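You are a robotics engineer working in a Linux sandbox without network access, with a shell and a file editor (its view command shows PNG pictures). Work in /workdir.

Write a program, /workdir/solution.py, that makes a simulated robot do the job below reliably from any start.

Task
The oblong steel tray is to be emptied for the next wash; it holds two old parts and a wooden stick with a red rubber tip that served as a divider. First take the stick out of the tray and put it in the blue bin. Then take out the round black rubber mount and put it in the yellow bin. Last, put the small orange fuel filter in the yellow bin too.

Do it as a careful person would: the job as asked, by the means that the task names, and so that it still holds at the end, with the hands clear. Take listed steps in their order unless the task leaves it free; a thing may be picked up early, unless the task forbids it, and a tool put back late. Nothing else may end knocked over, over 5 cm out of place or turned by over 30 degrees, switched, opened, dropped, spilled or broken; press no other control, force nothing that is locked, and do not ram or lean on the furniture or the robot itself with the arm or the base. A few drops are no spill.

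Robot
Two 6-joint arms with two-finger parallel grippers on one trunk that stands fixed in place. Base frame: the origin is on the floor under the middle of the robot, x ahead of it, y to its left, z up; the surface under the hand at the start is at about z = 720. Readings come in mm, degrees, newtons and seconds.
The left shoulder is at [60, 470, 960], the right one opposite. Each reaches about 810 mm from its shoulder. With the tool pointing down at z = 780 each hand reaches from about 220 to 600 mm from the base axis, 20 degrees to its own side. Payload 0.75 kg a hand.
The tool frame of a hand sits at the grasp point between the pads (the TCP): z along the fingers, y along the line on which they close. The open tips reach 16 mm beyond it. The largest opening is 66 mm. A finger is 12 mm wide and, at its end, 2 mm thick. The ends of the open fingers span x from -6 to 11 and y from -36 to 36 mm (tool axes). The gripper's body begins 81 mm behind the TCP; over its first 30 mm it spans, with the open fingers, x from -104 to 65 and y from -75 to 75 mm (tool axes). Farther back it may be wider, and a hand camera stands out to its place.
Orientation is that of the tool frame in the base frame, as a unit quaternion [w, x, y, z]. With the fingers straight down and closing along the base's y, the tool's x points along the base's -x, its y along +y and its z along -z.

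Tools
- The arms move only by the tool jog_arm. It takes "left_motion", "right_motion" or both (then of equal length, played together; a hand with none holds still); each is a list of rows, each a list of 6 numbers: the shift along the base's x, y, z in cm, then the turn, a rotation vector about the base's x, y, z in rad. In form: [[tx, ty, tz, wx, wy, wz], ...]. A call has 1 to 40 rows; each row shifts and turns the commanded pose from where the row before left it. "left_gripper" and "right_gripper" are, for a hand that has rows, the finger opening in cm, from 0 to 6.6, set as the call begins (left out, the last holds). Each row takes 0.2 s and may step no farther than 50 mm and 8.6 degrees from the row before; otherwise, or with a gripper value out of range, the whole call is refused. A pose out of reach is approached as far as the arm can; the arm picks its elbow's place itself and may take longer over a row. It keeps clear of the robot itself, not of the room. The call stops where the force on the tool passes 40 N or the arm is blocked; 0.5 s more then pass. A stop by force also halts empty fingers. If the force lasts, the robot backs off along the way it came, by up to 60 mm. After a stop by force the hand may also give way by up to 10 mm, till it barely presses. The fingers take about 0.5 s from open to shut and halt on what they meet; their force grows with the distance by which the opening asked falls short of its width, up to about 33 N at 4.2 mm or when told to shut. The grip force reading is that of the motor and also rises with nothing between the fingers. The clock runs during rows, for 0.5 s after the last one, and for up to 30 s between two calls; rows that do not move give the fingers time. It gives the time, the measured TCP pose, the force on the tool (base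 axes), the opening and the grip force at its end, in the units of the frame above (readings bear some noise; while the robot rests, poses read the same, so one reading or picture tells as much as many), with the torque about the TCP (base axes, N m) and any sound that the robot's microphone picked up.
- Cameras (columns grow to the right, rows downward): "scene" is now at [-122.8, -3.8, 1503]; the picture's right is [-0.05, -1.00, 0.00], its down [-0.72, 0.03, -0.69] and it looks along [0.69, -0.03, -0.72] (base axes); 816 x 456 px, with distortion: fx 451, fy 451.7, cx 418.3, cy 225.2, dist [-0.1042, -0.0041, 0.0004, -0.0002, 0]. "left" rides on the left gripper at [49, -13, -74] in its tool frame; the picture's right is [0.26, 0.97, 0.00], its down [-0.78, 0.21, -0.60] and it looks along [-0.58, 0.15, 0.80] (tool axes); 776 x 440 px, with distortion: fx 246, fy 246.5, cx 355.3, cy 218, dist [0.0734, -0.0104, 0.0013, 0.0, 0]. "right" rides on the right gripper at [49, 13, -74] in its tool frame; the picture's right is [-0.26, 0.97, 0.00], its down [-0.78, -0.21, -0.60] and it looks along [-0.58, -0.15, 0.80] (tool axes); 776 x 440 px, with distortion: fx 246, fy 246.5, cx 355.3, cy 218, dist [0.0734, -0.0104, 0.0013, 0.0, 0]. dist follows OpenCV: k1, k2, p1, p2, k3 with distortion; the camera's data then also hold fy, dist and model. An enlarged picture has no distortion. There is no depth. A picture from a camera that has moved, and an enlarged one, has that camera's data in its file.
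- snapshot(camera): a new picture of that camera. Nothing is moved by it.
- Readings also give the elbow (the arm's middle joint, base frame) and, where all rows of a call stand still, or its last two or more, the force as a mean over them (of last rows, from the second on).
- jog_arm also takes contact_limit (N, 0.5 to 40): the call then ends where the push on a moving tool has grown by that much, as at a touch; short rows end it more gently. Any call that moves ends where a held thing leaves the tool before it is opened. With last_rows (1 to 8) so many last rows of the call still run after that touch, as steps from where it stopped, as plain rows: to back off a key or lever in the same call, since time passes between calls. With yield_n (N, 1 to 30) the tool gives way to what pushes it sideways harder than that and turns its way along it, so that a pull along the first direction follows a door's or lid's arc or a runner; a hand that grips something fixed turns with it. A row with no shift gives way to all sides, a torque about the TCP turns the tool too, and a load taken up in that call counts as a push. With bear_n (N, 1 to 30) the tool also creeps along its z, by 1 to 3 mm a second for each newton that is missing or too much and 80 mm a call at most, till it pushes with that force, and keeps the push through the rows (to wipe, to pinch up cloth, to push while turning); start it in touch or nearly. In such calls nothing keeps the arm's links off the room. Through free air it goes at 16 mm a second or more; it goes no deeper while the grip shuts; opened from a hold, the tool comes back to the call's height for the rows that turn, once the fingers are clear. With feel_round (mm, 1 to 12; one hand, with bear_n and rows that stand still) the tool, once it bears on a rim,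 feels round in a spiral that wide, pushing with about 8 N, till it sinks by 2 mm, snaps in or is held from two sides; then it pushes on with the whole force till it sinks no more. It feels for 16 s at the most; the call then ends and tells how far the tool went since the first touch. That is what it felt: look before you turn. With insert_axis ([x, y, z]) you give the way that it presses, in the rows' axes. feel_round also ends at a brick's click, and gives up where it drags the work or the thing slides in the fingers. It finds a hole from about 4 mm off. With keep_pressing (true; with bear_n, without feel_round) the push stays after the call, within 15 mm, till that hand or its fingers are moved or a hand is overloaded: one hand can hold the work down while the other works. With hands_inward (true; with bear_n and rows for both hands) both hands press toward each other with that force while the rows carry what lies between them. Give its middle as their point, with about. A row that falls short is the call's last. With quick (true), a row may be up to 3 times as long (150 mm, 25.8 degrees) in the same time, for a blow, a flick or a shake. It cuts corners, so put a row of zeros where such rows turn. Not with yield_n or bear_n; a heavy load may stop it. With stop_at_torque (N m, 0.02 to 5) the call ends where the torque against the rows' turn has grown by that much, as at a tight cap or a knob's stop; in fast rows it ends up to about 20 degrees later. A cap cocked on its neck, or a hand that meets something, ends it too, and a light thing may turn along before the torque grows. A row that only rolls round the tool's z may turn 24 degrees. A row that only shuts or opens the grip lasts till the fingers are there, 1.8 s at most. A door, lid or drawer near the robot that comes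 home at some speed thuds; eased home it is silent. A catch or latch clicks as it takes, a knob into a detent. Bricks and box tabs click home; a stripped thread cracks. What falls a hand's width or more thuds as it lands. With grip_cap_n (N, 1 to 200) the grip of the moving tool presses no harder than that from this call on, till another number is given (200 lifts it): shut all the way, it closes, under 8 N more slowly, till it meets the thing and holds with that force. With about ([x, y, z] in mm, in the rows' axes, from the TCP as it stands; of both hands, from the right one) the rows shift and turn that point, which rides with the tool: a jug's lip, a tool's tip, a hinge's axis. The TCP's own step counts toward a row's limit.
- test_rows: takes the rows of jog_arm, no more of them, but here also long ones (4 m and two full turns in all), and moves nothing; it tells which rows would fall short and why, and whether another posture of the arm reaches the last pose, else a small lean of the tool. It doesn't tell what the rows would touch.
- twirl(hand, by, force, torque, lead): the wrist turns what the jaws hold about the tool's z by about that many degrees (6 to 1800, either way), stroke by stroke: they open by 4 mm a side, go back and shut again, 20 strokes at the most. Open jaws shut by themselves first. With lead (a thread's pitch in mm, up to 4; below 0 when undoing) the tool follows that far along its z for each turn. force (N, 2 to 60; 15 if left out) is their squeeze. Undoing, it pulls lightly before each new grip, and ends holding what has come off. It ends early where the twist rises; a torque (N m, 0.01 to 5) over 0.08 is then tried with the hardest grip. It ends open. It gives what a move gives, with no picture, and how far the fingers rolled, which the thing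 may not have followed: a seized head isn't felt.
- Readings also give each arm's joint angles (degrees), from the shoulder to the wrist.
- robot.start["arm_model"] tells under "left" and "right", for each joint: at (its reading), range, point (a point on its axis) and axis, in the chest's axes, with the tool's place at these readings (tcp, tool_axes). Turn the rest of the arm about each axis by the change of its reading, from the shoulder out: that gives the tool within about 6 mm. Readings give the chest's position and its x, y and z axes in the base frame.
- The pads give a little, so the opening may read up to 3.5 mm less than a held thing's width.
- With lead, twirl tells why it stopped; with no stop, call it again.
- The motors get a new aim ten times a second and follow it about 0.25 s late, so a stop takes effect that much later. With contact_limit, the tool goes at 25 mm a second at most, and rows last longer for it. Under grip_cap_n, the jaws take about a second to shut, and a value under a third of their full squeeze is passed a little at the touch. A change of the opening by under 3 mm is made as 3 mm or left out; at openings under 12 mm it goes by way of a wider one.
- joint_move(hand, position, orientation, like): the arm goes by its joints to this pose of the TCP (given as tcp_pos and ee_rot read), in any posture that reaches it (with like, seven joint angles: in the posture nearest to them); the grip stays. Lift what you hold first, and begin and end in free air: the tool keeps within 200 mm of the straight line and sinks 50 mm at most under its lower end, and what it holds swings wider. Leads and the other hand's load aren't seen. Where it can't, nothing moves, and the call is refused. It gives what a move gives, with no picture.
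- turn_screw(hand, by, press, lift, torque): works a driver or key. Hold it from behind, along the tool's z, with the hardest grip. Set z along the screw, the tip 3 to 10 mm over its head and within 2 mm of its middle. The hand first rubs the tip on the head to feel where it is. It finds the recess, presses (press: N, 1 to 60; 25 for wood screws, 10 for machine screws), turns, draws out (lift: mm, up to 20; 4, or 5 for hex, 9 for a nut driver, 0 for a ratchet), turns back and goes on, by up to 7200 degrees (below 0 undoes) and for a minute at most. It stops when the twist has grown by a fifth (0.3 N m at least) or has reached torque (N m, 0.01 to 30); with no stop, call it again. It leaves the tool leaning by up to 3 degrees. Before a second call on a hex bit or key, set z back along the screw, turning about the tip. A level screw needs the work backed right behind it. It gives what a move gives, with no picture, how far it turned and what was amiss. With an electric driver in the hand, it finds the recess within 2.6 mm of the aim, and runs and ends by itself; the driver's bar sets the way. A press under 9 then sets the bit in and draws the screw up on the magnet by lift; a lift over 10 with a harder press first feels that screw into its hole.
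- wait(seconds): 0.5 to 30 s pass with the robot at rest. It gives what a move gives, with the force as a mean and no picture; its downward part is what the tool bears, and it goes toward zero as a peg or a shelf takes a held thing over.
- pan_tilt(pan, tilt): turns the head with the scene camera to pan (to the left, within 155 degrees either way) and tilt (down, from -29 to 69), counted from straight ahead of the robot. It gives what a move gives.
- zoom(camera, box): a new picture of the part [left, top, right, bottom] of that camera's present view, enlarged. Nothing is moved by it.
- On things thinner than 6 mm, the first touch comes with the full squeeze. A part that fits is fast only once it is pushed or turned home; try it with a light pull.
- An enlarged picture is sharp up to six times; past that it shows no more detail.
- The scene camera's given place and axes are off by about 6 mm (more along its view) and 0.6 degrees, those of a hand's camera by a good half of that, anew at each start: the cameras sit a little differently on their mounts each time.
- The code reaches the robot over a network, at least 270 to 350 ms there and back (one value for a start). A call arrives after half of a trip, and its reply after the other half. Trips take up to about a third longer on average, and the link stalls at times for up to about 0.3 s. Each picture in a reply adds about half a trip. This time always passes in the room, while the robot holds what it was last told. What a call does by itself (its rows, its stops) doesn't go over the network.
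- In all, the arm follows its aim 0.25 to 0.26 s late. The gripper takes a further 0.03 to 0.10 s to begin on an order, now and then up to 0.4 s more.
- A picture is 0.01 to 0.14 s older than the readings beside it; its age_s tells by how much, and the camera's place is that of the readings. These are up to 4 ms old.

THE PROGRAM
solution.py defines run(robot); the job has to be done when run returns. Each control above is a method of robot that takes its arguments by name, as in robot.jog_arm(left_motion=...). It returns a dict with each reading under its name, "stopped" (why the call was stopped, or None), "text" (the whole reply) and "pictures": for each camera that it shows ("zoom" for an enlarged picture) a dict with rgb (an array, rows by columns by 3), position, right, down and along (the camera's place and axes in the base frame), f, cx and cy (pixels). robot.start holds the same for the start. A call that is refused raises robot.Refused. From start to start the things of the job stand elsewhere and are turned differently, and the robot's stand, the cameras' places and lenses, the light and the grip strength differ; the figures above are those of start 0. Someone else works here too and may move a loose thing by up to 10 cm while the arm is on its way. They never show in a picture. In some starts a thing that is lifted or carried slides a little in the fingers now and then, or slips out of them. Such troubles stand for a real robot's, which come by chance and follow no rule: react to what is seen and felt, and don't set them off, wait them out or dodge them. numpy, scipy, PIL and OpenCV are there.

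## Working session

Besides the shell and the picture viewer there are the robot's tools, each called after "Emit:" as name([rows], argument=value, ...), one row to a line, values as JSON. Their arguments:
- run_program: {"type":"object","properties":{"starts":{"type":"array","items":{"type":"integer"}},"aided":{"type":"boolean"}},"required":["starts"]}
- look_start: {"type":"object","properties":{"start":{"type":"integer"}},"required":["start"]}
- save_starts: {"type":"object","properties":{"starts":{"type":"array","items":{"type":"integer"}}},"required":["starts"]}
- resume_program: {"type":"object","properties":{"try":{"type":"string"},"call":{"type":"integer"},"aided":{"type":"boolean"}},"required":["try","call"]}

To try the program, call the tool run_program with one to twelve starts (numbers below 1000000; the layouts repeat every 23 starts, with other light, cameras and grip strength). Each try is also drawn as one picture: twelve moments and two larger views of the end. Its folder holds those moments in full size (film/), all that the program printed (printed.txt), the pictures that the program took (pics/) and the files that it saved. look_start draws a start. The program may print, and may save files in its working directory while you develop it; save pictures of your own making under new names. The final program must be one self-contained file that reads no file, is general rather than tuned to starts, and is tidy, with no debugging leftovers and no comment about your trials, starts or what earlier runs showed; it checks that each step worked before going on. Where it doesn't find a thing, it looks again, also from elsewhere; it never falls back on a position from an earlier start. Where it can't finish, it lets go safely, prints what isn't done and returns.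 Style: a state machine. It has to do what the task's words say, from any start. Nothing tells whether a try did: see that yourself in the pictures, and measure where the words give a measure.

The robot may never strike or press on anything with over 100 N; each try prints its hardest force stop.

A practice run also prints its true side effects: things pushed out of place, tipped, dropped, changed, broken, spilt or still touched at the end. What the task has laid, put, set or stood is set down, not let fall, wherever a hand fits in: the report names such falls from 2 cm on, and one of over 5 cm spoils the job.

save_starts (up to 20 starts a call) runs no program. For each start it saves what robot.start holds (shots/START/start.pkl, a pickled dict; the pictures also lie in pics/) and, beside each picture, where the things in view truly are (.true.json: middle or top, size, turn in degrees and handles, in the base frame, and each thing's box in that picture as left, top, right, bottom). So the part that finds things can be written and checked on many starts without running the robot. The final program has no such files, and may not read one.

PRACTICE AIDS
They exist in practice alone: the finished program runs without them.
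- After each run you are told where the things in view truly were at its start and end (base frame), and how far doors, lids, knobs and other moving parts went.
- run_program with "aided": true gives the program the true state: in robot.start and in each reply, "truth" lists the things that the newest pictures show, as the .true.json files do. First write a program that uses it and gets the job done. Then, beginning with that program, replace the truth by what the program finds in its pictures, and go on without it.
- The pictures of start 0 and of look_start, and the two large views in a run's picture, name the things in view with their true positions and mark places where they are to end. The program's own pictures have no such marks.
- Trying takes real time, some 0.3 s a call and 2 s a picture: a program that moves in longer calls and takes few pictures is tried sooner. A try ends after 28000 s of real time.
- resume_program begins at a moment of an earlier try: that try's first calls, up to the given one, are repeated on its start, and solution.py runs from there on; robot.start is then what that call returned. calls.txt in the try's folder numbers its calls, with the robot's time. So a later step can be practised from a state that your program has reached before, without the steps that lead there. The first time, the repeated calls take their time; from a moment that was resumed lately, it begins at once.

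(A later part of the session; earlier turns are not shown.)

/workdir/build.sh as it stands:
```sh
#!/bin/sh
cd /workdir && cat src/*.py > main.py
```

```bash
cd /workdir && ./build.sh; wc main.py && sed -n 1,420p main.py
```

```text
 1192  6880 57286 main.py
"""Empty the wash tray: the stick into the blue bin, then the mount and the filter into the yellow one.

The scene camera maps the tray, the bins and the things. The arm readings are off by
millimetres and degrees, so each hand finds its true pose in that map with its own camera.
Lengths are in mm and angles in radians, in the base frame unless said otherwise.
"""
from collections import namedtuple
from functools import partial

import cv2
import numpy as np
from scipy.spatial.transform import Rotation

TABLE = 720.0
FLOOR = 724.0                     # inside the tray or a bin
BENCH = np.array([[200.0, -620.0], [720.0, 700.0]])
UP = np.array([0.0, 0.0, 1.0])
DEGREE = np.pi / 180

rng = np.random.default_rng(0)


# ---------------------------------------------------------------- geometry

def unit(v):
    return v / (np.linalg.norm(v, axis=-1, keepdims=True) + 1e-9)


def dot(a, b):
    return (a * b).sum(-1)


def turn(vector):
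    return Rotation.from_rotvec(vector).as_matrix()


def turn_vector(matrix):
    return Rotation.from_matrix(matrix).as_rotvec()


def turn_z(angle):
    return turn(np.multiply.outer(angle, UP))


def wrap(angle):
    return (angle + np.pi) % (2 * np.pi) - np.pi


def carried(points, origin, axes):
    """Points given in one frame, or in a batch of frames, as points of the base frame."""
    return points @ np.swapaxes(axes, -1, -2) + origin[..., None, :]


def at_height(xy, z):
    return np.concatenate([xy, np.broadcast_to(z, xy.shape[:-1])[..., None]], -1)


def lattice(*ranges):
    return np.stack(np.meshgrid(*ranges, indexing="ij"), -1).reshape(-1, len(ranges)).astype(float)


def ring(first, second, count):
    """Directions all around in the plane of two others."""
    angles = (np.arange(count)[:, None] + 0.5) * 2 * np.pi / count
    return np.cos(angles) * first + np.sin(angles) * second


def best_of(fits):
    return max(fits, key=lambda fit: fit[0])


def maximise(score, seeds, spread, rounds=24, size=300, keep=30):
    """Evolve a batch of guesses; returns the best score and the guess that got it."""
    guesses, marks = seeds, np.concatenate([score(part) for part in np.array_split(seeds, len(seeds) // 1000 + 1)])
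    for k in range(rounds):
        order = np.argsort(-marks)[:keep]
        a, b, c = guesses[order][rng.integers(len(order), size=(3, size))]
        noise = rng.normal(size=a.shape) * spread * 0.03 ** (k / rounds) * rng.random((size, 1))
        fresh = a + noise + (b - c) * rng.uniform(-0.8, 0.9, (size, 1)).clip(0)
        guesses, marks = np.vstack([guesses[order], fresh]), np.r_[marks[order], score(fresh)]
    return marks.max(), guesses[marks.argmax()]


# ---------------------------------------------------------------- pictures

def ramp(value, zero, one):
    return np.clip((value - zero) / (one - zero), 0, 1)


def colour_cast(rgb):
    """The tint that a camera gives to grey surfaces."""
    pixels = cv2.blur(rgb, (5, 5))[::4, ::4].reshape(-1, 3).astype(np.float32)
    top, low = pixels.max(1), pixels.min(1)
    grey = pixels[(top - low < 0.25 * top) & (top > 60) & (top < 240)]
    return np.median(grey / grey.mean(1, keepdims=True), 0) if len(grey) > 100 else np.ones(3, np.float32)


class View:
    """A picture as layers that are high where a colour is, and the camera that took it."""

    def __init__(self, picture, cast):
        self.eye = np.array(picture["position"], float)
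        self.axes = turn(turn_vector(np.array([picture["right"], picture["down"], picture["along"]]).T))
        self.lens = np.array([[picture["f"], 0, picture["cx"]],
                              [0, picture.get("fy", picture["f"]), picture["cy"]], [0, 0, 1.0]])
        self.dist = np.array(picture.get("dist", np.zeros(5)), float)
        self.rgb = picture["rgb"]
        rgb = cv2.GaussianBlur(self.rgb.astype(np.float32), (0, 0), 1.0) / cast
        hue, _, value = cv2.split(cv2.cvtColor(rgb, cv2.COLOR_RGB2HSV))
        purity = (value - rgb.min(2)) / (value + 6)
        hue = np.where(hue > 300, hue - 360, hue)
        light, red, green = np.log(rgb.mean(2) + 6), np.log(rgb[..., 0] + 6), np.log(rgb[..., 1] + 6)
        glow = red - green + 0.3 * (red - 5.4)      # yellow turns brown in the shade, but does not glow
        self.layers = {
            "light": light,
            "dark": -light - 0.5 * ramp(purity, 0.4, 0.7),
            "steel": ramp(value, 110, 190) * ramp(purity, 0.25, 0.15),
            "black": ramp(value, 135, 95) * ramp(purity, 0.65, 0.45),
            "blue": ramp(abs(hue - 224), 26, 18) * ramp(purity, 0.25, 0.45),
            "yellow": ramp(abs(hue - 47), 20, 13) * ramp(purity + 0.2 * ramp(value, 190, 240), 0.35, 0.55),
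            "wood": ramp(abs(hue - 20), 36, 26) * ramp(purity, 0.1, 0.3),
            "red": ramp(abs(hue), 22, 12) * ramp(purity, 0.25, 0.45),
            "orange": ramp(hue, 12, 20) * ramp(glow, 0.1, 0.28) * ramp(purity, 0.3, 0.58),
        }

    def project(self, points):
        """Pixels of points; NaN for those that the lens cannot take in."""
        x, y, z = np.moveaxis(((points - self.eye) @ self.axes).astype(np.float32), -1, 0)
        z = np.where((z > 5) & (x * x + y * y < 4.5 * z * z), z, np.nan)
        x, y = x / z, y / z
        k1, k2, p1, p2 = self.dist[:4].astype(np.float32)
        r2 = x * x + y * y
        swell = 1 + r2 * (k1 + k2 * r2) + 2 * (p1 * y + p2 * x)
        (fx, _, cx), (_, fy, cy) = self.lens[:2].astype(np.float32)
        return np.stack([fx * (x * swell + p2 * r2) + cx, fy * (y * swell + p1 * r2) + cy], -1)

    def sample(self, layer, points):
        """The layer where a batch of point sets shows; NaN where they are out of sight."""
        pixels = np.nan_to_num(self.project(points), nan=-9.0)
        return cv2.remap(self.layers[layer], pixels, None, cv2.INTER_LINEAR, borderValue=np.nan)

    def contrast(self, layer, points, normals, reaches, full=1.0):
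        """Up to 1 where the layer falls by `full` across an outline, probed at these distances in turn."""
        step = np.resize(reaches, points.shape[-2])[:, None] * normals
        return np.clip((self.sample(layer, points - step) - self.sample(layer, points + step)) / full, -0.5, 1)

    def scatter(self, layer, height, region, count):
        """Level poses (x, y, angle) in a region, drawn from where the layer is high."""
        spots = rng.uniform(*region, (100, 600, 2))
        weights = np.nan_to_num(self.sample(layer, at_height(spots, height))).ravel().astype(float) + 1e-6
        picks = rng.choice(weights.size, count, p=weights / weights.sum())
        return np.c_[spots.reshape(-1, 2)[picks], rng.uniform(-np.pi, np.pi, count)]

    def hide(self, points, margin):
        """Blank out the hull of these points, widened by some pixels."""
        pixels = self.project(points)
        pixels = pixels[np.isfinite(pixels[:, 0])]
        if len(pixels) > 2:
            hull = cv2.convexHull(pixels).astype(np.int32)
            mask = cv2.fillConvexPoly(np.zeros(self.rgb.shape[:2], np.uint8), hull, 1)
            cv2.polylines(mask, [hull], True, 1, 2 * margin)
            for layer in self.layers.values():
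                layer[mask > 0] = np.nan

    def move(self, old, new):
        """Carry the camera along from one pose of what bears it to another."""
        change = new[1] @ old[1].T
        self.eye, self.axes = new[0] + change @ (self.eye - old[0]), change @ self.axes


def seen_mean(values, least=1):
    """Mean of what was seen; fewer than `least` seen values are made up with zeros."""
    return np.nansum(values, -1) / np.maximum(np.isfinite(values).sum(-1), least)


# ---------------------------------------------------------------- what stands on the bench

class Vessel:
    """The tray or a bin. Its pose is (x, y, angle), with its own y axis along its length."""

    pose, contents = None, ()
    SURE = 0.6                    # a fit that gets a higher mark is believed

    def frame(self, poses=None):
        poses = self.pose if poses is None else poses
        return at_height(poses[..., :2], TABLE), turn_z(poses[..., 2])

    def local(self, points):
        origin, axes = self.frame()
        return (points - origin) @ axes

    def holds(self, point):
        return bool((abs(self.local(point)[:2]) < self.HALF).all())

    def region(self):
        corners = carried(lattice([-1, 1], [-1, 1], [0]) * [*self.HALF, 0], *self.frame())[:, :2]
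        return np.array([corners.min(0), corners.max(0)])

    def rate(self, view, poses):
        """Near 1 where its outline and its colour are both in the picture."""
        frame = self.frame(poses)
        points, normals = self.outline(frame, view.eye)
        drawn = np.isfinite(points[..., 0]).sum(-1)
        inside = view.sample(self.layer, carried(self.INSIDE, *frame))
        return np.nansum(self.match(view, points, normals), -1) / drawn + 0.3 * seen_mean(inside, 10)

    def find(self, view):
        """Its best fit on the bench, as (mark, pose). Each range of angles is searched by itself."""
        score = partial(self.rate, view)
        spread, known = np.array([12, 12, 0.06]), self.pose is not None
        seeds = view.scatter(self.layer, TABLE + self.HEIGHT / 2, BENCH, 12000)
        rough = [maximise(score, sector, 2 * spread, rounds=12, size=120, keep=20)
                 for sector in np.split(seeds[seeds[:, 2].argsort()], 8)]
        starts = [best_of(rough)[1] + UP * flip for flip in np.arange(4) * np.pi] + [self.pose] * known
        fits = [maximise(score, start + rng.normal(size=(800, 3)) * spread, spread / 2, rounds=14, size=200)
                for start in starts]
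        return max(fits, key=lambda fit: fit[0] + (0.05 * np.cos(fit[1][2] - self.pose[2]) if known else 0))

    def differs_from(self, pose):
        change = self.pose - pose
        return np.linalg.norm(change[:2]) > 10 or abs(wrap(2 * change[2])) / 2 > 5 * DEGREE

    def settle(self, pose):
        """Take a new pose, together with what has been put into it."""
        spots = [self.local(thing.centre) for thing in self.contents]
        self.pose = pose
        for thing, spot in zip(self.contents, spots):
            thing.centre = carried(spot, *self.frame())[0]


class Tray(Vessel):
    name, layer = "tray", "steel"
    HALF, HEIGHT, CORNER = np.array([100.0, 155.5]), 42.0, 34.0
    INSIDE = lattice(np.linspace(-55, 55, 4), np.linspace(-100, 100, 6), [20])

    def outline(self, frame, eye):
        """The outer edge of the rim, and the normals there."""
        angles = np.linspace(0, 2 * np.pi, 160, endpoint=False)
        around = np.c_[np.cos(angles), np.sin(angles)] * self.HALF * 1.2
        core = np.clip(around, self.CORNER - self.HALF, self.HALF - self.CORNER)
        normals = unit(around - core)
        points = at_height(core + normals * self.CORNER, self.HEIGHT - 1)
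        return carried(points, *frame), at_height(normals, 0) @ np.swapaxes(frame[1], -1, -2)

    def match(self, view, points, normals):
        """The rim is a band that is lighter than what lies on either side of it."""
        outer = view.contrast("light", points, normals, [1.5, 3, 5, 2, 7, 30], 0.4)
        inner = view.contrast("light", points - 9 * normals, -normals, [2, 4.5], 0.3)
        return 0.65 * outer + 0.35 * inner

    def walls(self, local):
        """Height of its walls at these points of its own frame; 0 where there is none."""
        gap = np.linalg.norm(np.maximum(abs(local[..., :2]) - (self.HALF - self.CORNER), 0), axis=-1) - self.CORNER
        return np.where((gap < 0) & (gap > -21), TABLE + self.HEIGHT * ramp(gap, -21, -10), 0)


class Bin(Vessel):
    """An open box whose front wall, toward its own -y, is cut down to a lip."""

    HALF, HEIGHT, LIP = np.array([75.0, 116.0]), 125.0, 67.0
    INSIDE = lattice([-45, 0, 45], np.linspace(-70, 90, 4), [25, 95])

    def __init__(self, colour):
        self.name, self.layer = colour + " bin", colour
        cube = [[np.roll(v, along) for v in ([t, a, b], [0, a, 0], [0, 0, b])]
                for along, count in enumerate((12, 18, 9)) for a, b in lattice([-1, 1], [-1, 1])
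                for t in np.linspace(-0.88, 0.88, count)]
        spots, *self.faces = np.array(cube).transpose(1, 0, 2)
        x, y, z = spots.T
        z = np.where((y == -1) & (z == 1), self.LIP, (z + 1) / 2 * self.HEIGHT)
        width, rear, front = (np.interp(z, [0, self.LIP, self.HEIGHT], sizes)
                              for sizes in ([71, 73, 75], [114.5, 115.5, 116.5], [113, 115, 110]))
        self.edges = np.c_[x * width, (y + 1) / 2 * (front + rear) - front, z]

    def outline(self, frame, eye):
        """Points on the edges that bound it as seen from the eye; NaN on the other edges."""
        points = carried(self.edges, *frame)
        a, b = (face @ np.swapaxes(frame[1], -1, -2) for face in self.faces)
        toward_a, toward_b = dot(a, eye - points)[..., None], dot(b, eye - points)[..., None]
        normals = unit(a * abs(toward_b) + b * abs(toward_a))
        return np.where(toward_a * toward_b < 0, points, np.nan), normals

    def match(self, view, points, normals):
        return view.contrast(self.layer, points, normals, [2, 4, 9, 3, 18])

    def walls(self, local):
        x, y = abs(local[..., 0]), local[..., 1]
        within = (x < self.HALF[0]) & (abs(y) < self.HALF[1])
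        full = (x > self.HALF[0] - 6) | (y > self.HALF[1] - 13)
        return within * np.where(full, TABLE + self.HEIGHT, (y < 8 - self.HALF[1]) * (TABLE + self.LIP))


class Thing:
    """A turned body whose PROFILE lists its radius along its axis. It lies, or stands on an end.

    GRIPS bounds where along that axis it is gripped. A fit that gets a mark over SURE is believed.
    """

    centre = axis = None
    SHOWN = 0.9                   # share of its outline that has to be in sight for a full mark

    def __init__(self, target):
        self.target = target
        self.stations, self.radii = np.array(self.PROFILE, float).T
        self.length, self.radius = np.ptp(self.stations), self.radii.max()
        self.long, self.slim = self.length > 100, self.length > 2 * self.radius

    def radius_at(self, station):
        return np.interp(station, self.stations, self.radii)

    @property
    def standing(self):
        return abs(self.axis[2]) > 0.7

    def resting(self, poses, standing):
        """Centres and axes for level poses (x, y, angle)."""
        if standing:
            return at_height(poses[..., :2], FLOOR + self.length / 2), np.broadcast_to(UP, poses.shape)
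        return at_height(poses[..., :2], FLOOR + self.radius - 1), turn_z(poses[..., 2])[..., 0]

    def surface(self, centre, axis):
        """Points all over it."""
        side = unit(np.cross(axis, [0.3, 0.5, 0.8]))
        stations = np.linspace(*self.stations[[0, -1]], int(self.length / 6) + 1)
        station, angle, depth = lattice(stations, np.arange(8) * np.pi / 4, [1] if self.slim else [0.5, 1]).T
        radius = self.radius_at(station) * depth
        local = np.c_[station, radius * np.cos(angle), radius * np.sin(angle)]
        return carried(local, centre, np.stack([axis, side, np.cross(axis, side)], -1))

    def outline(self, centres, axes, eye):
        """Points that bound it as seen from the eye, and the normals there, for a batch of poses."""
        centres, axes = centres[:, None], axes[:, None]
        toward = unit(eye - centres)
        side = unit(np.cross(axes, toward))
        around = ring(side, np.cross(toward, side), 12 if self.slim else 32)
        along = dot(around, axes)[..., None]
        outmost = (along * self.stations + np.sqrt(1.0001 - along ** 2) * self.radii).argmax(-1)[..., None]
        points = [centres + self.stations[outmost] * axes + self.radii[outmost] * unit(around - along * axes)]
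        normals = [around]
        stations = np.linspace(self.stations[0] + 4, self.stations[-1] - 4, 5 + int(self.length / 16))[:, None]
        for sign in (1, -1):
            points.append(centres + stations * axes + sign * self.radius_at(stations) * side)
            normals.append(np.broadcast_to(sign * side, points[-1].shape))
        return np.concatenate(points, 1), np.concatenate(normals, 1)

    def match(self, view, centres, axes):
        """Near 1 where its outline and its colour are both in the picture."""
        points, normals = self.outline(centres, axes, view.eye)
        inside = view.sample(self.layer, centres[:, None] + 0.6 * (points - centres[:, None]))
        least = self.SHOWN * points.shape[1]
        return 0.7 * seen_mean(self.edges(view, points, normals), least) + 0.3 * seen_mean(inside, least)

    def find(self, view, region, shunned=()):
        """Its best fit in a region, as (mark, centre, axis). A fit near a shunned spot counts for less."""
        fits, spread = [], np.array([8, 8, 15 / self.length])
        for standing in {False, not self.slim}:
            def score(poses):
                spots = poses[:, :2]
                doubt = 0.01 * np.linalg.norm(spots - spots.clip(*region), axis=1) + 0.08 * (standing == self.slim)
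                doubt += sum(0.1 * ramp(np.linalg.norm(spots - spot[:2], axis=1), 60, 30) for spot in shunned)
                return self.match(view, *self.resting(poses, standing)) - doubt

            rough = maximise(score, view.scatter(self.layer, FLOOR + self.radius, region, 4000), spread)[1]
            for flip in (0,) if standing else (0, np.pi):
                slides = rng.normal(size=(400, 1)) * self.length / 10 * turn_z(rough[2])[:, 0]
                seeds = np.vstack([rough, rough + slides + rng.normal(size=(400, 3)) * spread / 5]) + UP * flip
                mark, pose = maximise(score, seeds, spread / 3, rounds=10)
                fits.append((mark, *self.resting(pose, standing)))
        return best_of(fits)


class Stick(Thing):
    name, layer = "stick", "wood"
    PROFILE = [(-90, 10.5), (-86, 10), (-82, 6.5), (-66, 6), (-10, 8), (40, 8), (86, 5), (90, 3)]
    GRIPS, SURE, SHOWN = (-50, 50), 0.7, 0.6

    def edges(self, view, points, normals):
        return view.contrast(self.layer, points, normals, [1.2, 2.5, 5])

    def match(self, view, centres, axes):
        """The red rubber tells its ends apart."""
        stations = self.stations[0] + np.array([[3], [8], [13], [18], [28], [34]])
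        red = view.sample("red", centres[:, None] + stations * axes[:, None])
        return super().match(view, centres, axes) + 0.15 * (seen_mean(red[:, :4]) - seen_mean(red[:, 4:]))


class Mount(Thing):
    name, layer = "rubber mount", "black"
    PROFILE = [(-20, 23.5), (-16.5, 27), (16.5, 27), (20, 23.5)]
    GRIPS, SURE, BORE = (0, 0), 0.8, 7.5

    def edges(self, view, points, normals):
        """Its shadow may be darker than the rubber, so a step either way counts."""
        darker, lighter = (view.contrast("dark", points, way * normals, [1, 1.8, 3], 0.3) for way in (1, -1))
        return 0.83 * np.maximum(darker, 0.9 * lighter)

    def match(self, view, centres, axes):
        """One of its ends has a bore."""
        toward = view.eye - centres
        side = unit(np.cross(axes, toward))
        radial = ring(side[:, None], np.cross(axes, side)[:, None], 16)
        end = centres + np.sign(dot(axes, toward))[:, None] * axes * self.length / 2
        bore = view.contrast("dark", end[:, None] + self.BORE * radial, radial, [1, 1.8, 3], 0.3)
        return super().match(view, centres, axes) + 0.12 * seen_mean(bore, 14)


class Filter(Thing):
    name, layer = "fuel filter", "orange"
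    PROFILE = [(-16, 6), (-12, 9.5), (1, 9.5), (6, 5.5), (16, 4.5)]
    GRIPS, SURE = (-7, -4), 0.66

    def edges(self, view, points, normals):
        return view.contrast(self.layer, points, normals, [1.2, 2.5, 5], 0.7)
# ---------------------------------------------------------------- the arms

WIDEST = 66.0
TIP = 16.0                        # fingertips beyond the TCP
WRIST = 200.0                     # wrist behind the TCP
REACH = 580.0                     # shoulder to wrist, with the elbow still bent
TWIST = 165 * DEGREE              # of the hand against the arm
```

```bash
cd /workdir && sed -n 420,800p main.py
```

```text
TWIST = 165 * DEGREE              # of the hand against the arm
DROOP = 0.28                      # slope by which the far end of a load may sink in the fingers
HOVER = TABLE + Bin.HEIGHT + 35   # what is above this clears everything that stands here

HAND_BODY = np.vstack([
    lattice(np.linspace(-25, 28, 5), np.linspace(-75, 75, 13), [-81]),       # rail
    lattice([-25, 28], [-75, 75], [-107]),
    lattice([42, 53, 65], np.linspace(-25, 25, 5), [-68]),                   # camera
    lattice(np.linspace(-108, -38, 7), [-25, -8, 8, 25], [-103]),            # motor
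    lattice([-108, 65], [-25, 25], [-145]),
])
FINGER_PARTS = [                  # convex parts of the finger on the tool's +y side, shut
    np.array([[-3, 0, 16], [7, 0.5, 16], [15, 16, -22], [-25, 7, -48], [-33, 9, -72], [0, 16, -50]]),
    lattice(np.linspace(-30, 15, 10), np.linspace(14, 70, 15), np.linspace(-80, -26, 14)),
]


def finger_points(opening):
    """Points around both fingers in tool axes, for one opening or a batch of them."""
    z, x, outer, side = lattice([16, 6, -6, -20, -36, -53], [-1, 1], [0, 1], [-1, 1]).T
    back = (TIP - z) / 69
    y = side * (np.asarray(opening)[..., None] / 2 + outer * (2 + 23 * back))
    return np.stack(np.broadcast_arrays(x * (6 + 19 * back), y, z), -1)


def finger_edges(opening, eye):
    """Points on the outline of the fingertips and the normals there, in tool axes."""
    points, normals = [], []
    for side in (1, -1):
        corners = np.array([[-19, 4.7, -30], [-3, 0, 16], [7, 0.5, 16], [12.4, 12, -10], [0, 4, -5]])
        corners = (corners + [0, opening / 2, 0]) * [1, side, 1]
        for a, b, count in zip(corners[:3], corners[1:4], (14, 6, 14)):
            line = np.linspace(a, b, count + 2)[1:-1]
            normal = unit(np.cross(b - a, line - eye))
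            points.append(line)
            normals.append(normal * np.sign(dot(normal, line - corners[4]))[:, None])
    return np.vstack(points), np.vstack(normals)


def hand_axes(yaw, roll=0.0, pitch=0.0):
    """Tool axes with the fingers down and the camera looking toward `yaw`, rolled and pitched from there."""
    ahead, across = np.eye(3)[:2]
    lean = turn(np.multiply.outer(roll, ahead)) @ turn(np.multiply.outer(pitch, across))
    return turn_z(yaw) @ lean @ np.diag([-1.0, 1.0, -1.0])


class Setback(Exception):
    """A step did not work out; the job backs off and takes stock."""


class Arm:
    """Moves in true poses: it makes up for the errors of its readings and the slack of its joints."""

    JOINTS = [0, 1, 3, 4, 5, 6]
    SLACK = np.array([0.17, 1.15, 0.35, 0.2, 0.28, 0.22]) * DEGREE
    LENS_SHIFTS = lattice(*[np.arange(-8, 8.1)] * 3)

    def __init__(self, robot, side):
        self.robot, self.side = robot, side
        model, chest = robot.start["arm_model"][side], np.array(robot.start["chest position"])
        self.home = np.array(model["at"])[self.JOINTS] * DEGREE
        self.pivots = np.array(model["point"])[self.JOINTS] + chest
        self.spindles = unit(np.array(model["axis"])[self.JOINTS])
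        self.home_pose = np.array(model["tcp"]) + chest, turn(turn_vector(np.array(model["tool_axes"]).T))
        self.shoulder = self.pivots[1]
        self.cast = colour_cast(robot.start["pictures"][side]["rgb"])
        self.lead = np.zeros(6)                          # how far the motors' aims are into the slack
        self.shift, self.skew = np.zeros(3), np.eye(3)   # from the read pose to the true one
        self.sighted_at = None
        self.lens_marks = -0.002 * (self.LENS_SHIFTS ** 2).sum(1)
        self.load = None                                 # (thing, centre, axis) in tool axes
        self.squeezing = False
        self.take(robot.start)

    def take(self, reply):
        w, x, y, z = reply[self.side + "_ee_rot"]
        self.read = np.array(reply[self.side + "_tcp_pos"], float), Rotation.from_quat([x, y, z, w]).as_matrix()
        self.opening, self.lift = reply[self.side + "_opening"], reply[self.side + "_contact_force"][2]
        self.joints = self.solve(*self.read, np.array(reply[self.side + "_joint angles"])[self.JOINTS] * DEGREE)

    @property
    def pose(self):
        return self.read[0] + self.shift, self.skew @ self.read[1]

    def forward(self, joints):
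        """TCP, tool axes and Jacobian at these joint angles."""
        axes, origin, pivots, spindles = np.eye(3), np.zeros(3), [], []
        for pivot, spindle, angle in zip(self.pivots, self.spindles, joints - self.home):
            pivots.append(axes @ pivot + origin)
            spindles.append(axes @ spindle)
            axes = axes @ turn(spindle * angle)
            origin = pivots[-1] - axes @ pivot
        tcp = axes @ self.home_pose[0] + origin
        return tcp, axes @ self.home_pose[1], np.hstack([np.cross(spindles, tcp - pivots), spindles]).T

    def bearing(self, tcp, axes):
        """For read poses: the distance and azimuth of the wrist from the shoulder, and the hand's twist."""
        arm = tcp - WRIST * axes[..., 2] - self.shoulder
        azimuth = np.arctan2(arm[..., 1], arm[..., 0])
        return np.linalg.norm(arm, axis=-1), azimuth, wrap(np.arctan2(-axes[..., 1, 0], -axes[..., 0, 0]) - azimuth)

    def solve(self, tcp, axes, joints=None):
        """Joint angles for a read pose, with the elbow up and the wrist unflipped."""
        if joints is None:
            (_, azimuth, twist), (_, azimuth0, twist0) = self.bearing(tcp, axes), self.bearing(*self.home_pose)
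            joints = self.home.copy()
            joints[[0, 5]] += np.sign(self.spindles[[0, 5], 2]) * [azimuth - azimuth0, twist - twist0]
        for _ in range(40):
            here, here_axes, jacobian = self.forward(joints)
            error = np.r_[tcp - here, turn_vector(axes @ here_axes.T)]
            change = np.linalg.lstsq(jacobian, error, rcond=None)[0]
            joints = joints + change * min(1, 0.2 / (abs(change).max() + 1e-12))
            if abs(change).max() < 1e-6:
                break
        return joints

    def strain(self, tcp, axes):
        """What a batch of true poses costs this arm in reach, twist and lean."""
        distance, _, twist = self.bearing(tcp - self.shift, self.skew.T @ axes)
        lean = np.arccos(np.clip(-axes[..., 2, 2], -1, 1)) / DEGREE
        return (0.002 * np.maximum(distance - 530, 0) ** 2 + 2 * np.maximum(distance - REACH + 6, 0)
                + np.maximum(250 - distance, 0) + 0.5 * abs(twist) + 200 * np.maximum(abs(twist) - TWIST + 0.15, 0)
                + 0.01 * lean ** 2)

    def jog(self, rows, **options):
        for part in np.array_split(rows, (len(rows) + 39) // 40):
            reply = self.robot.jog_arm(**{self.side + "_motion": part.tolist()}, **options)
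            self.take(reply)
            if reply["stopped"]:
                break
        return reply

    def stroke(self, tcp, axes, speed):
        """One straight move toward a true pose, as far as the arm reaches; returns what is left of the way.

        The speed is in mm a row. The first row only takes up the slack of the joints that turn back.
        """
        tcp, axes = tcp - self.shift, self.skew.T @ axes
        arm = tcp - WRIST * axes[:, 2] - self.shoulder
        tcp = tcp - unit(arm * [1, 1, 0]) * max(np.linalg.norm(arm) - REACH, 0)
        before = self.joints
        gap = self.solve(tcp, axes) - before
        lead = self.SLACK * np.clip(gap / (0.12 * DEGREE), -1, 1)
        start, end = self.forward(before + lead)[0], self.forward(before + lead + gap)[0]

        def steps(shares):
            path = [(start + t * (end - start), self.forward(before + lead + t * gap)[1]) for t in shares]
            path = [self.forward(before + self.lead)[:2], *path]
            return np.array([np.r_[(b[0] - a[0]) / 10, turn_vector(b[1] @ a[1].T)] for a, b in zip(path, path[1:])])

        swing = 10 * np.linalg.norm(steps(np.linspace(0, 1, 11))[1:, 3:], axis=1).max()
        shares = np.linspace(0, 1, int(1.5 * max(np.linalg.norm(end - start) / speed, swing / 0.13)) + 2)
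        reply = self.jog(steps(shares ** 2 * (3 - 2 * shares)))
        moved = self.joints - before
        self.lead = np.where(abs(moved) > 0.3 * DEGREE, np.sign(moved) * self.SLACK,
                             np.clip(lead + gap - moved, -self.SLACK, self.SLACK))
        if reply["stopped"]:
            self.lead = np.zeros(6)
            # On a stretched arm the joints' friction alone can read as a hard push.
            friction = "force" in reply["stopped"] and self.bearing(*self.read)[0] > 550 and end[2] > start[2] - 5
            if not friction:
                raise Setback(f"the {self.side} arm {reply['stopped']}")
        return tcp - self.read[0]

    def move(self, tcp, axes, speed=30, within=6.0):
        """Stroke toward a pose till the hand is that near to it across, and 10 mm in height."""
        for _ in range(4):
            left = self.stroke(tcp, axes, speed)
            if abs(left[2]) < 10:
                if np.linalg.norm(left[:2]) < within:
                    return
                tcp = np.r_[tcp[:2], self.pose[0][2]]
        if np.linalg.norm(left) > 30:
            raise Setback(f"the {self.side} arm does not get where it is sent")

    def touch_down(self, tcp, axes):
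        """Sink toward a pose in short steps, till the hand is there or is borne up, and then ease off."""
        behind, friction = 0.0, np.inf
        for _ in range(20):
            height = self.pose[0][2]
            step = min(3.5, height - tcp[2])
            if step < 1.5:
                return
            self.stroke(np.r_[tcp[:2], height - step], axes, 3)
            sunk = height - self.pose[0][2]
            if sunk > 0.5 * step:
                behind, friction = 0.0, min(friction, self.lift)
            else:
                behind += step - sunk
            if self.lift > friction + (4 if behind else 8) or behind > 6:
                break
        self.stroke(self.pose[0] + UP, self.pose[1], 5)

    def set_fingers(self, opening):
        self.load, self.squeezing = None, opening == 0
        self.jog(np.zeros((4, 6)), **{self.side + "_gripper": min(opening, WIDEST) / 10})

    @property
    def holding(self):
        return self.load is not None and self.opening > self.load[0].radii.min()

    def held(self):
        """Points all over the load, in tool axes."""
        return self.load[0].surface(*self.load[1:]) if self.load else np.zeros((0, 3))

    def raised(self, tcp, axes, level=HOVER):
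        """The TCP straight above this one at which the fingers and the load are over a level."""
        points = carried(np.vstack([finger_points(self.opening), self.held()]), tcp, axes)
        droop = DROOP * np.maximum(np.linalg.norm((points - tcp)[:, :2], axis=1) - 50, 0)
        return tcp + UP * max(level - (points[:, 2] - droop).min(), 0)

    def rise(self):
        tcp, axes = self.pose
        if self.raised(tcp, axes)[2] > tcp[2] + 10:
            self.move(self.raised(tcp, axes), axes, speed=20, within=15)

    def park(self):
        """Stand aside, out of the scene camera's way and the other arm's."""
        spot = self.shoulder + [270, 0, 110]
        if np.linalg.norm(self.pose[0] - spot) > 60:
            self.rise()
            self.move(spot, hand_axes(0.0), speed=40, within=30)

    def look(self, vessels):
        """A picture from the hand, which also tells where the camera sits and where the hand truly is."""
        view = View(self.robot.snapshot(camera=self.side)["pictures"][self.side], self.cast)
        tcp, axes = self.read
        if not self.load and self.opening > 25:
            points, normals = finger_edges(self.opening, (view.eye - tcp) @ axes)
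            shifted = carried(points - self.LENS_SHIFTS[:, None], tcp, axes)
            self.lens_marks += seen_mean(view.contrast("dark", shifted, normals @ axes.T, [0.5, 0.9, 1.5], 0.8))
        weights = np.exp((self.lens_marks - self.lens_marks.max()) / 0.03)
        view.eye = view.eye + axes @ (weights @ self.LENS_SHIFTS) / weights.sum()
        for side in (1, -1):
            for part in FINGER_PARTS:
                view.hide(carried((part + [0, self.opening / 2, 0]) * [1, side, 1], tcp, axes), 4)
        view.move(self.read, self.pose)
        self.sight(view, vessels)
        return view

    def sight(self, view, vessels):
        """Correct the hand's pose, and the view with it, till the vessels' outlines fit the picture."""
        tcp, axes = before = self.pose
        if self.sighted_at is None:
            doubt = np.repeat([9.0, 3.5 * DEGREE], 3)
        else:
            travel = min(np.linalg.norm(tcp - self.sighted_at[0]) / 250
                         + np.linalg.norm(turn_vector(axes @ self.sighted_at[1].T)) / 2, 1)
            doubt = np.repeat([2.5 + 5 * travel, (0.6 + 1.0 * travel) * DEGREE], 3)
        landmarks = []
        for vessel in vessels:
            points, normals = vessel.outline(vessel.frame(), view.eye)
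            drawn = np.isfinite(points[:, 0])
            landmarks.append((vessel, points[drawn] - tcp, normals[drawn]))

        def score(errors):
            turns = turn(errors[:, 3:])
            marks = [vessel.match(view, (points - errors[:, None, :3]) @ turns + tcp, normals @ turns)
                     for vessel, points, normals in landmarks]
            return np.nansum(np.hstack(marks), 1) - 0.7 * ((errors / doubt) ** 2).sum(1)

        fits = [maximise(score, rng.normal(size=(2000, 6)) * doubt, doubt / 2, rounds=30)
                for _ in range(4 if self.sighted_at is None else 2)]
        mark, error = best_of(fits)
        if mark > 9:
            self.shift, self.skew = self.shift + error[:3], turn(error[3:]) @ self.skew
            self.sighted_at = self.pose
            view.move(before, self.pose)


# ---------------------------------------------------------------- planning

class Relief:
    """Heights of the walls and things on the bench, each map widened by one of several margins."""

    CELL, ORIGIN, SHAPE = 2.0, np.array([0.0, -850.0]), (475, 850)
    MARGINS, WEIGHTS = (0, 2, 4, 8, 12, 18, 24), (70, 30, 10, 6, 3, 1.5, 0.7)

    def __init__(self, vessels, things, back):
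        self.back = back
        cells = at_height(lattice(*map(np.arange, self.SHAPE)) * self.CELL + self.ORIGIN, 0)
        heights = np.max([vessel.walls(vessel.local(cells)) for vessel in vessels], 0)
        heights = heights.reshape(self.SHAPE).astype(np.float32)
        for thing in things:
            points = thing.surface(thing.centre, thing.axis)
            hull = cv2.convexHull(np.column_stack(self.cell(points)[::-1]).astype(np.int32))
            heights = np.maximum(heights, cv2.fillConvexPoly(np.zeros_like(heights), hull, float(points[:, 2].max())))
        discs = [cv2.getStructuringElement(cv2.MORPH_ELLIPSE, (2 * int(margin / self.CELL) + 1,) * 2)
                 for margin in self.MARGINS]
        self.maps = np.stack([cv2.dilate(heights, disc) for disc in discs], -1)

    def cell(self, points):
        index = np.rint((points[..., :2] - self.ORIGIN) / self.CELL).astype(int).clip(0, np.subtract(self.SHAPE, 1))
        return index[..., 0], index[..., 1]

    def cost(self, points):
        """What it costs to lower each of a batch of point sets into place from straight above."""
        depth = (self.maps[self.cell(points)] - points[..., 2:].astype(np.float32)).max(-2)
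        scraping = ramp(depth, -7, 7) ** 2 + 0.004 * np.maximum(depth, 0)
        return scraping @ self.WEIGHTS + 0.3 * np.maximum(points[..., 0].max(-1) - self.back, 0)


def cheapest(cost, low, high):
    """The settings between these bounds that cost least, and that cost."""
    low, high = np.array(low, float), np.array(high, float)
    mark, best = maximise(lambda x: -cost(x.clip(low, high)), rng.uniform(low, high, (5000, len(low))),
                          (high - low) / 5, rounds=24, size=500, keep=50)
    return best.clip(low, high), -mark


def hand_cost(arm, relief, tcp, axes, opening):
    fingers, body = carried(finger_points(opening), tcp, axes), carried(HAND_BODY, tcp, axes)
    return arm.strain(tcp, axes) + relief.cost(np.concatenate([fingers, body], -2))


Grip = namedtuple("Grip", "tcp axes opening width depth endwise")


class Pick:
    """A way to grip a thing.

    Settings: yaw, roll, pitch, station along its axis, spare opening, sidestep of an endwise grip, greatest depth.
    """

    def __init__(self, arm, thing, relief):
        self.arm, self.thing = arm, thing
        self.settings, self.cost = cheapest(
            lambda x: self.rate(arm, thing, relief, x, thing.centre, thing.axis), *self.bounds(thing))

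    @staticmethod
    def bounds(thing):
        return [-3.5, -0.25, -0.6, thing.GRIPS[0], 7, -4, 0], [3.5, 0.25, 0.6, thing.GRIPS[1], 26, 4, 11]

    @staticmethod
    def shape(thing, settings, centre, axis):
        """The grip for these settings; its depth is how far the tips reach past the thing's middle."""
        yaw, roll, pitch, station, spare, sidestep, deepest = settings.T
        endwise = np.zeros_like(yaw, bool)
        if not thing.standing:
            heading, step = np.arctan2(axis[..., 1], axis[..., 0]), np.pi if thing.long else np.pi / 2
            yaw = heading + step * np.rint((yaw - heading) / step)
            endwise = abs(np.sin(yaw - heading)) > 0.5
        axes = hand_axes(yaw, roll, pitch)
        width = np.where(endwise, thing.length, 2 * thing.radius_at(station))
        opening = np.minimum(width + spare, WIDEST)
        corner = 6 * abs(axes[..., 2, 0]) + (opening / 2 + 2) * abs(axes[..., 2, 1])
        depth = np.minimum((centre[..., 2] - FLOOR - corner) / -axes[..., 2, 2], deepest)
        offset = np.where(endwise[..., None], sidestep[..., None] * axes[..., 0], station[..., None] * axis)
        return Grip(centre + offset + (depth - TIP)[..., None] * axes[..., 2], axes, opening, width, depth, endwise)

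    @classmethod
    def rate(cls, arm, thing, relief, settings, centre, axis):
        grip = cls.shape(thing, settings, centre, axis)
        _, roll, _, station, spare, sidestep, deepest = settings.T
        cost = hand_cost(arm, relief, grip.tcp, grip.axes, grip.opening) + (18 + abs(sidestep)) * grip.endwise
        cost += 0.15 * (26 - spare) + 1.5 * np.maximum(10 - spare, 0)
        cost += 0.4 * (11 - deepest) + (3 if thing.slim else 1) * np.maximum(6.5 - grip.depth, 0)
        cost += np.where(thing.standing | grip.endwise, 0.3, 0.02) * (roll / DEGREE) ** 2
        if thing.long:
            # The hand cannot follow a long thing into a bin: held off its middle, one end can dip to the floor.
            cost += 0.2 * abs(abs(station) - 45)
        return cost

    @property
    def grip(self):
        return self.shape(self.thing, self.settings, self.thing.centre, self.thing.axis)

    def holds_good(self, relief):
        cost = self.rate(self.arm, self.thing, relief, self.settings, self.thing.centre, self.thing.axis)
        return cost < self.cost + 12


class Place:
    """A way to set the load down in a vessel, if need be where `taker` can pick it up.

    Settings: x and y of the load and yaw of the hand, all in the vessel's frame, roll, pitch.
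    """

    def __init__(self, arm, vessel, relief, taker=None):
        self.arm, self.vessel, self.taker = arm, vessel, taker
        thing, centre, axis = arm.load
```

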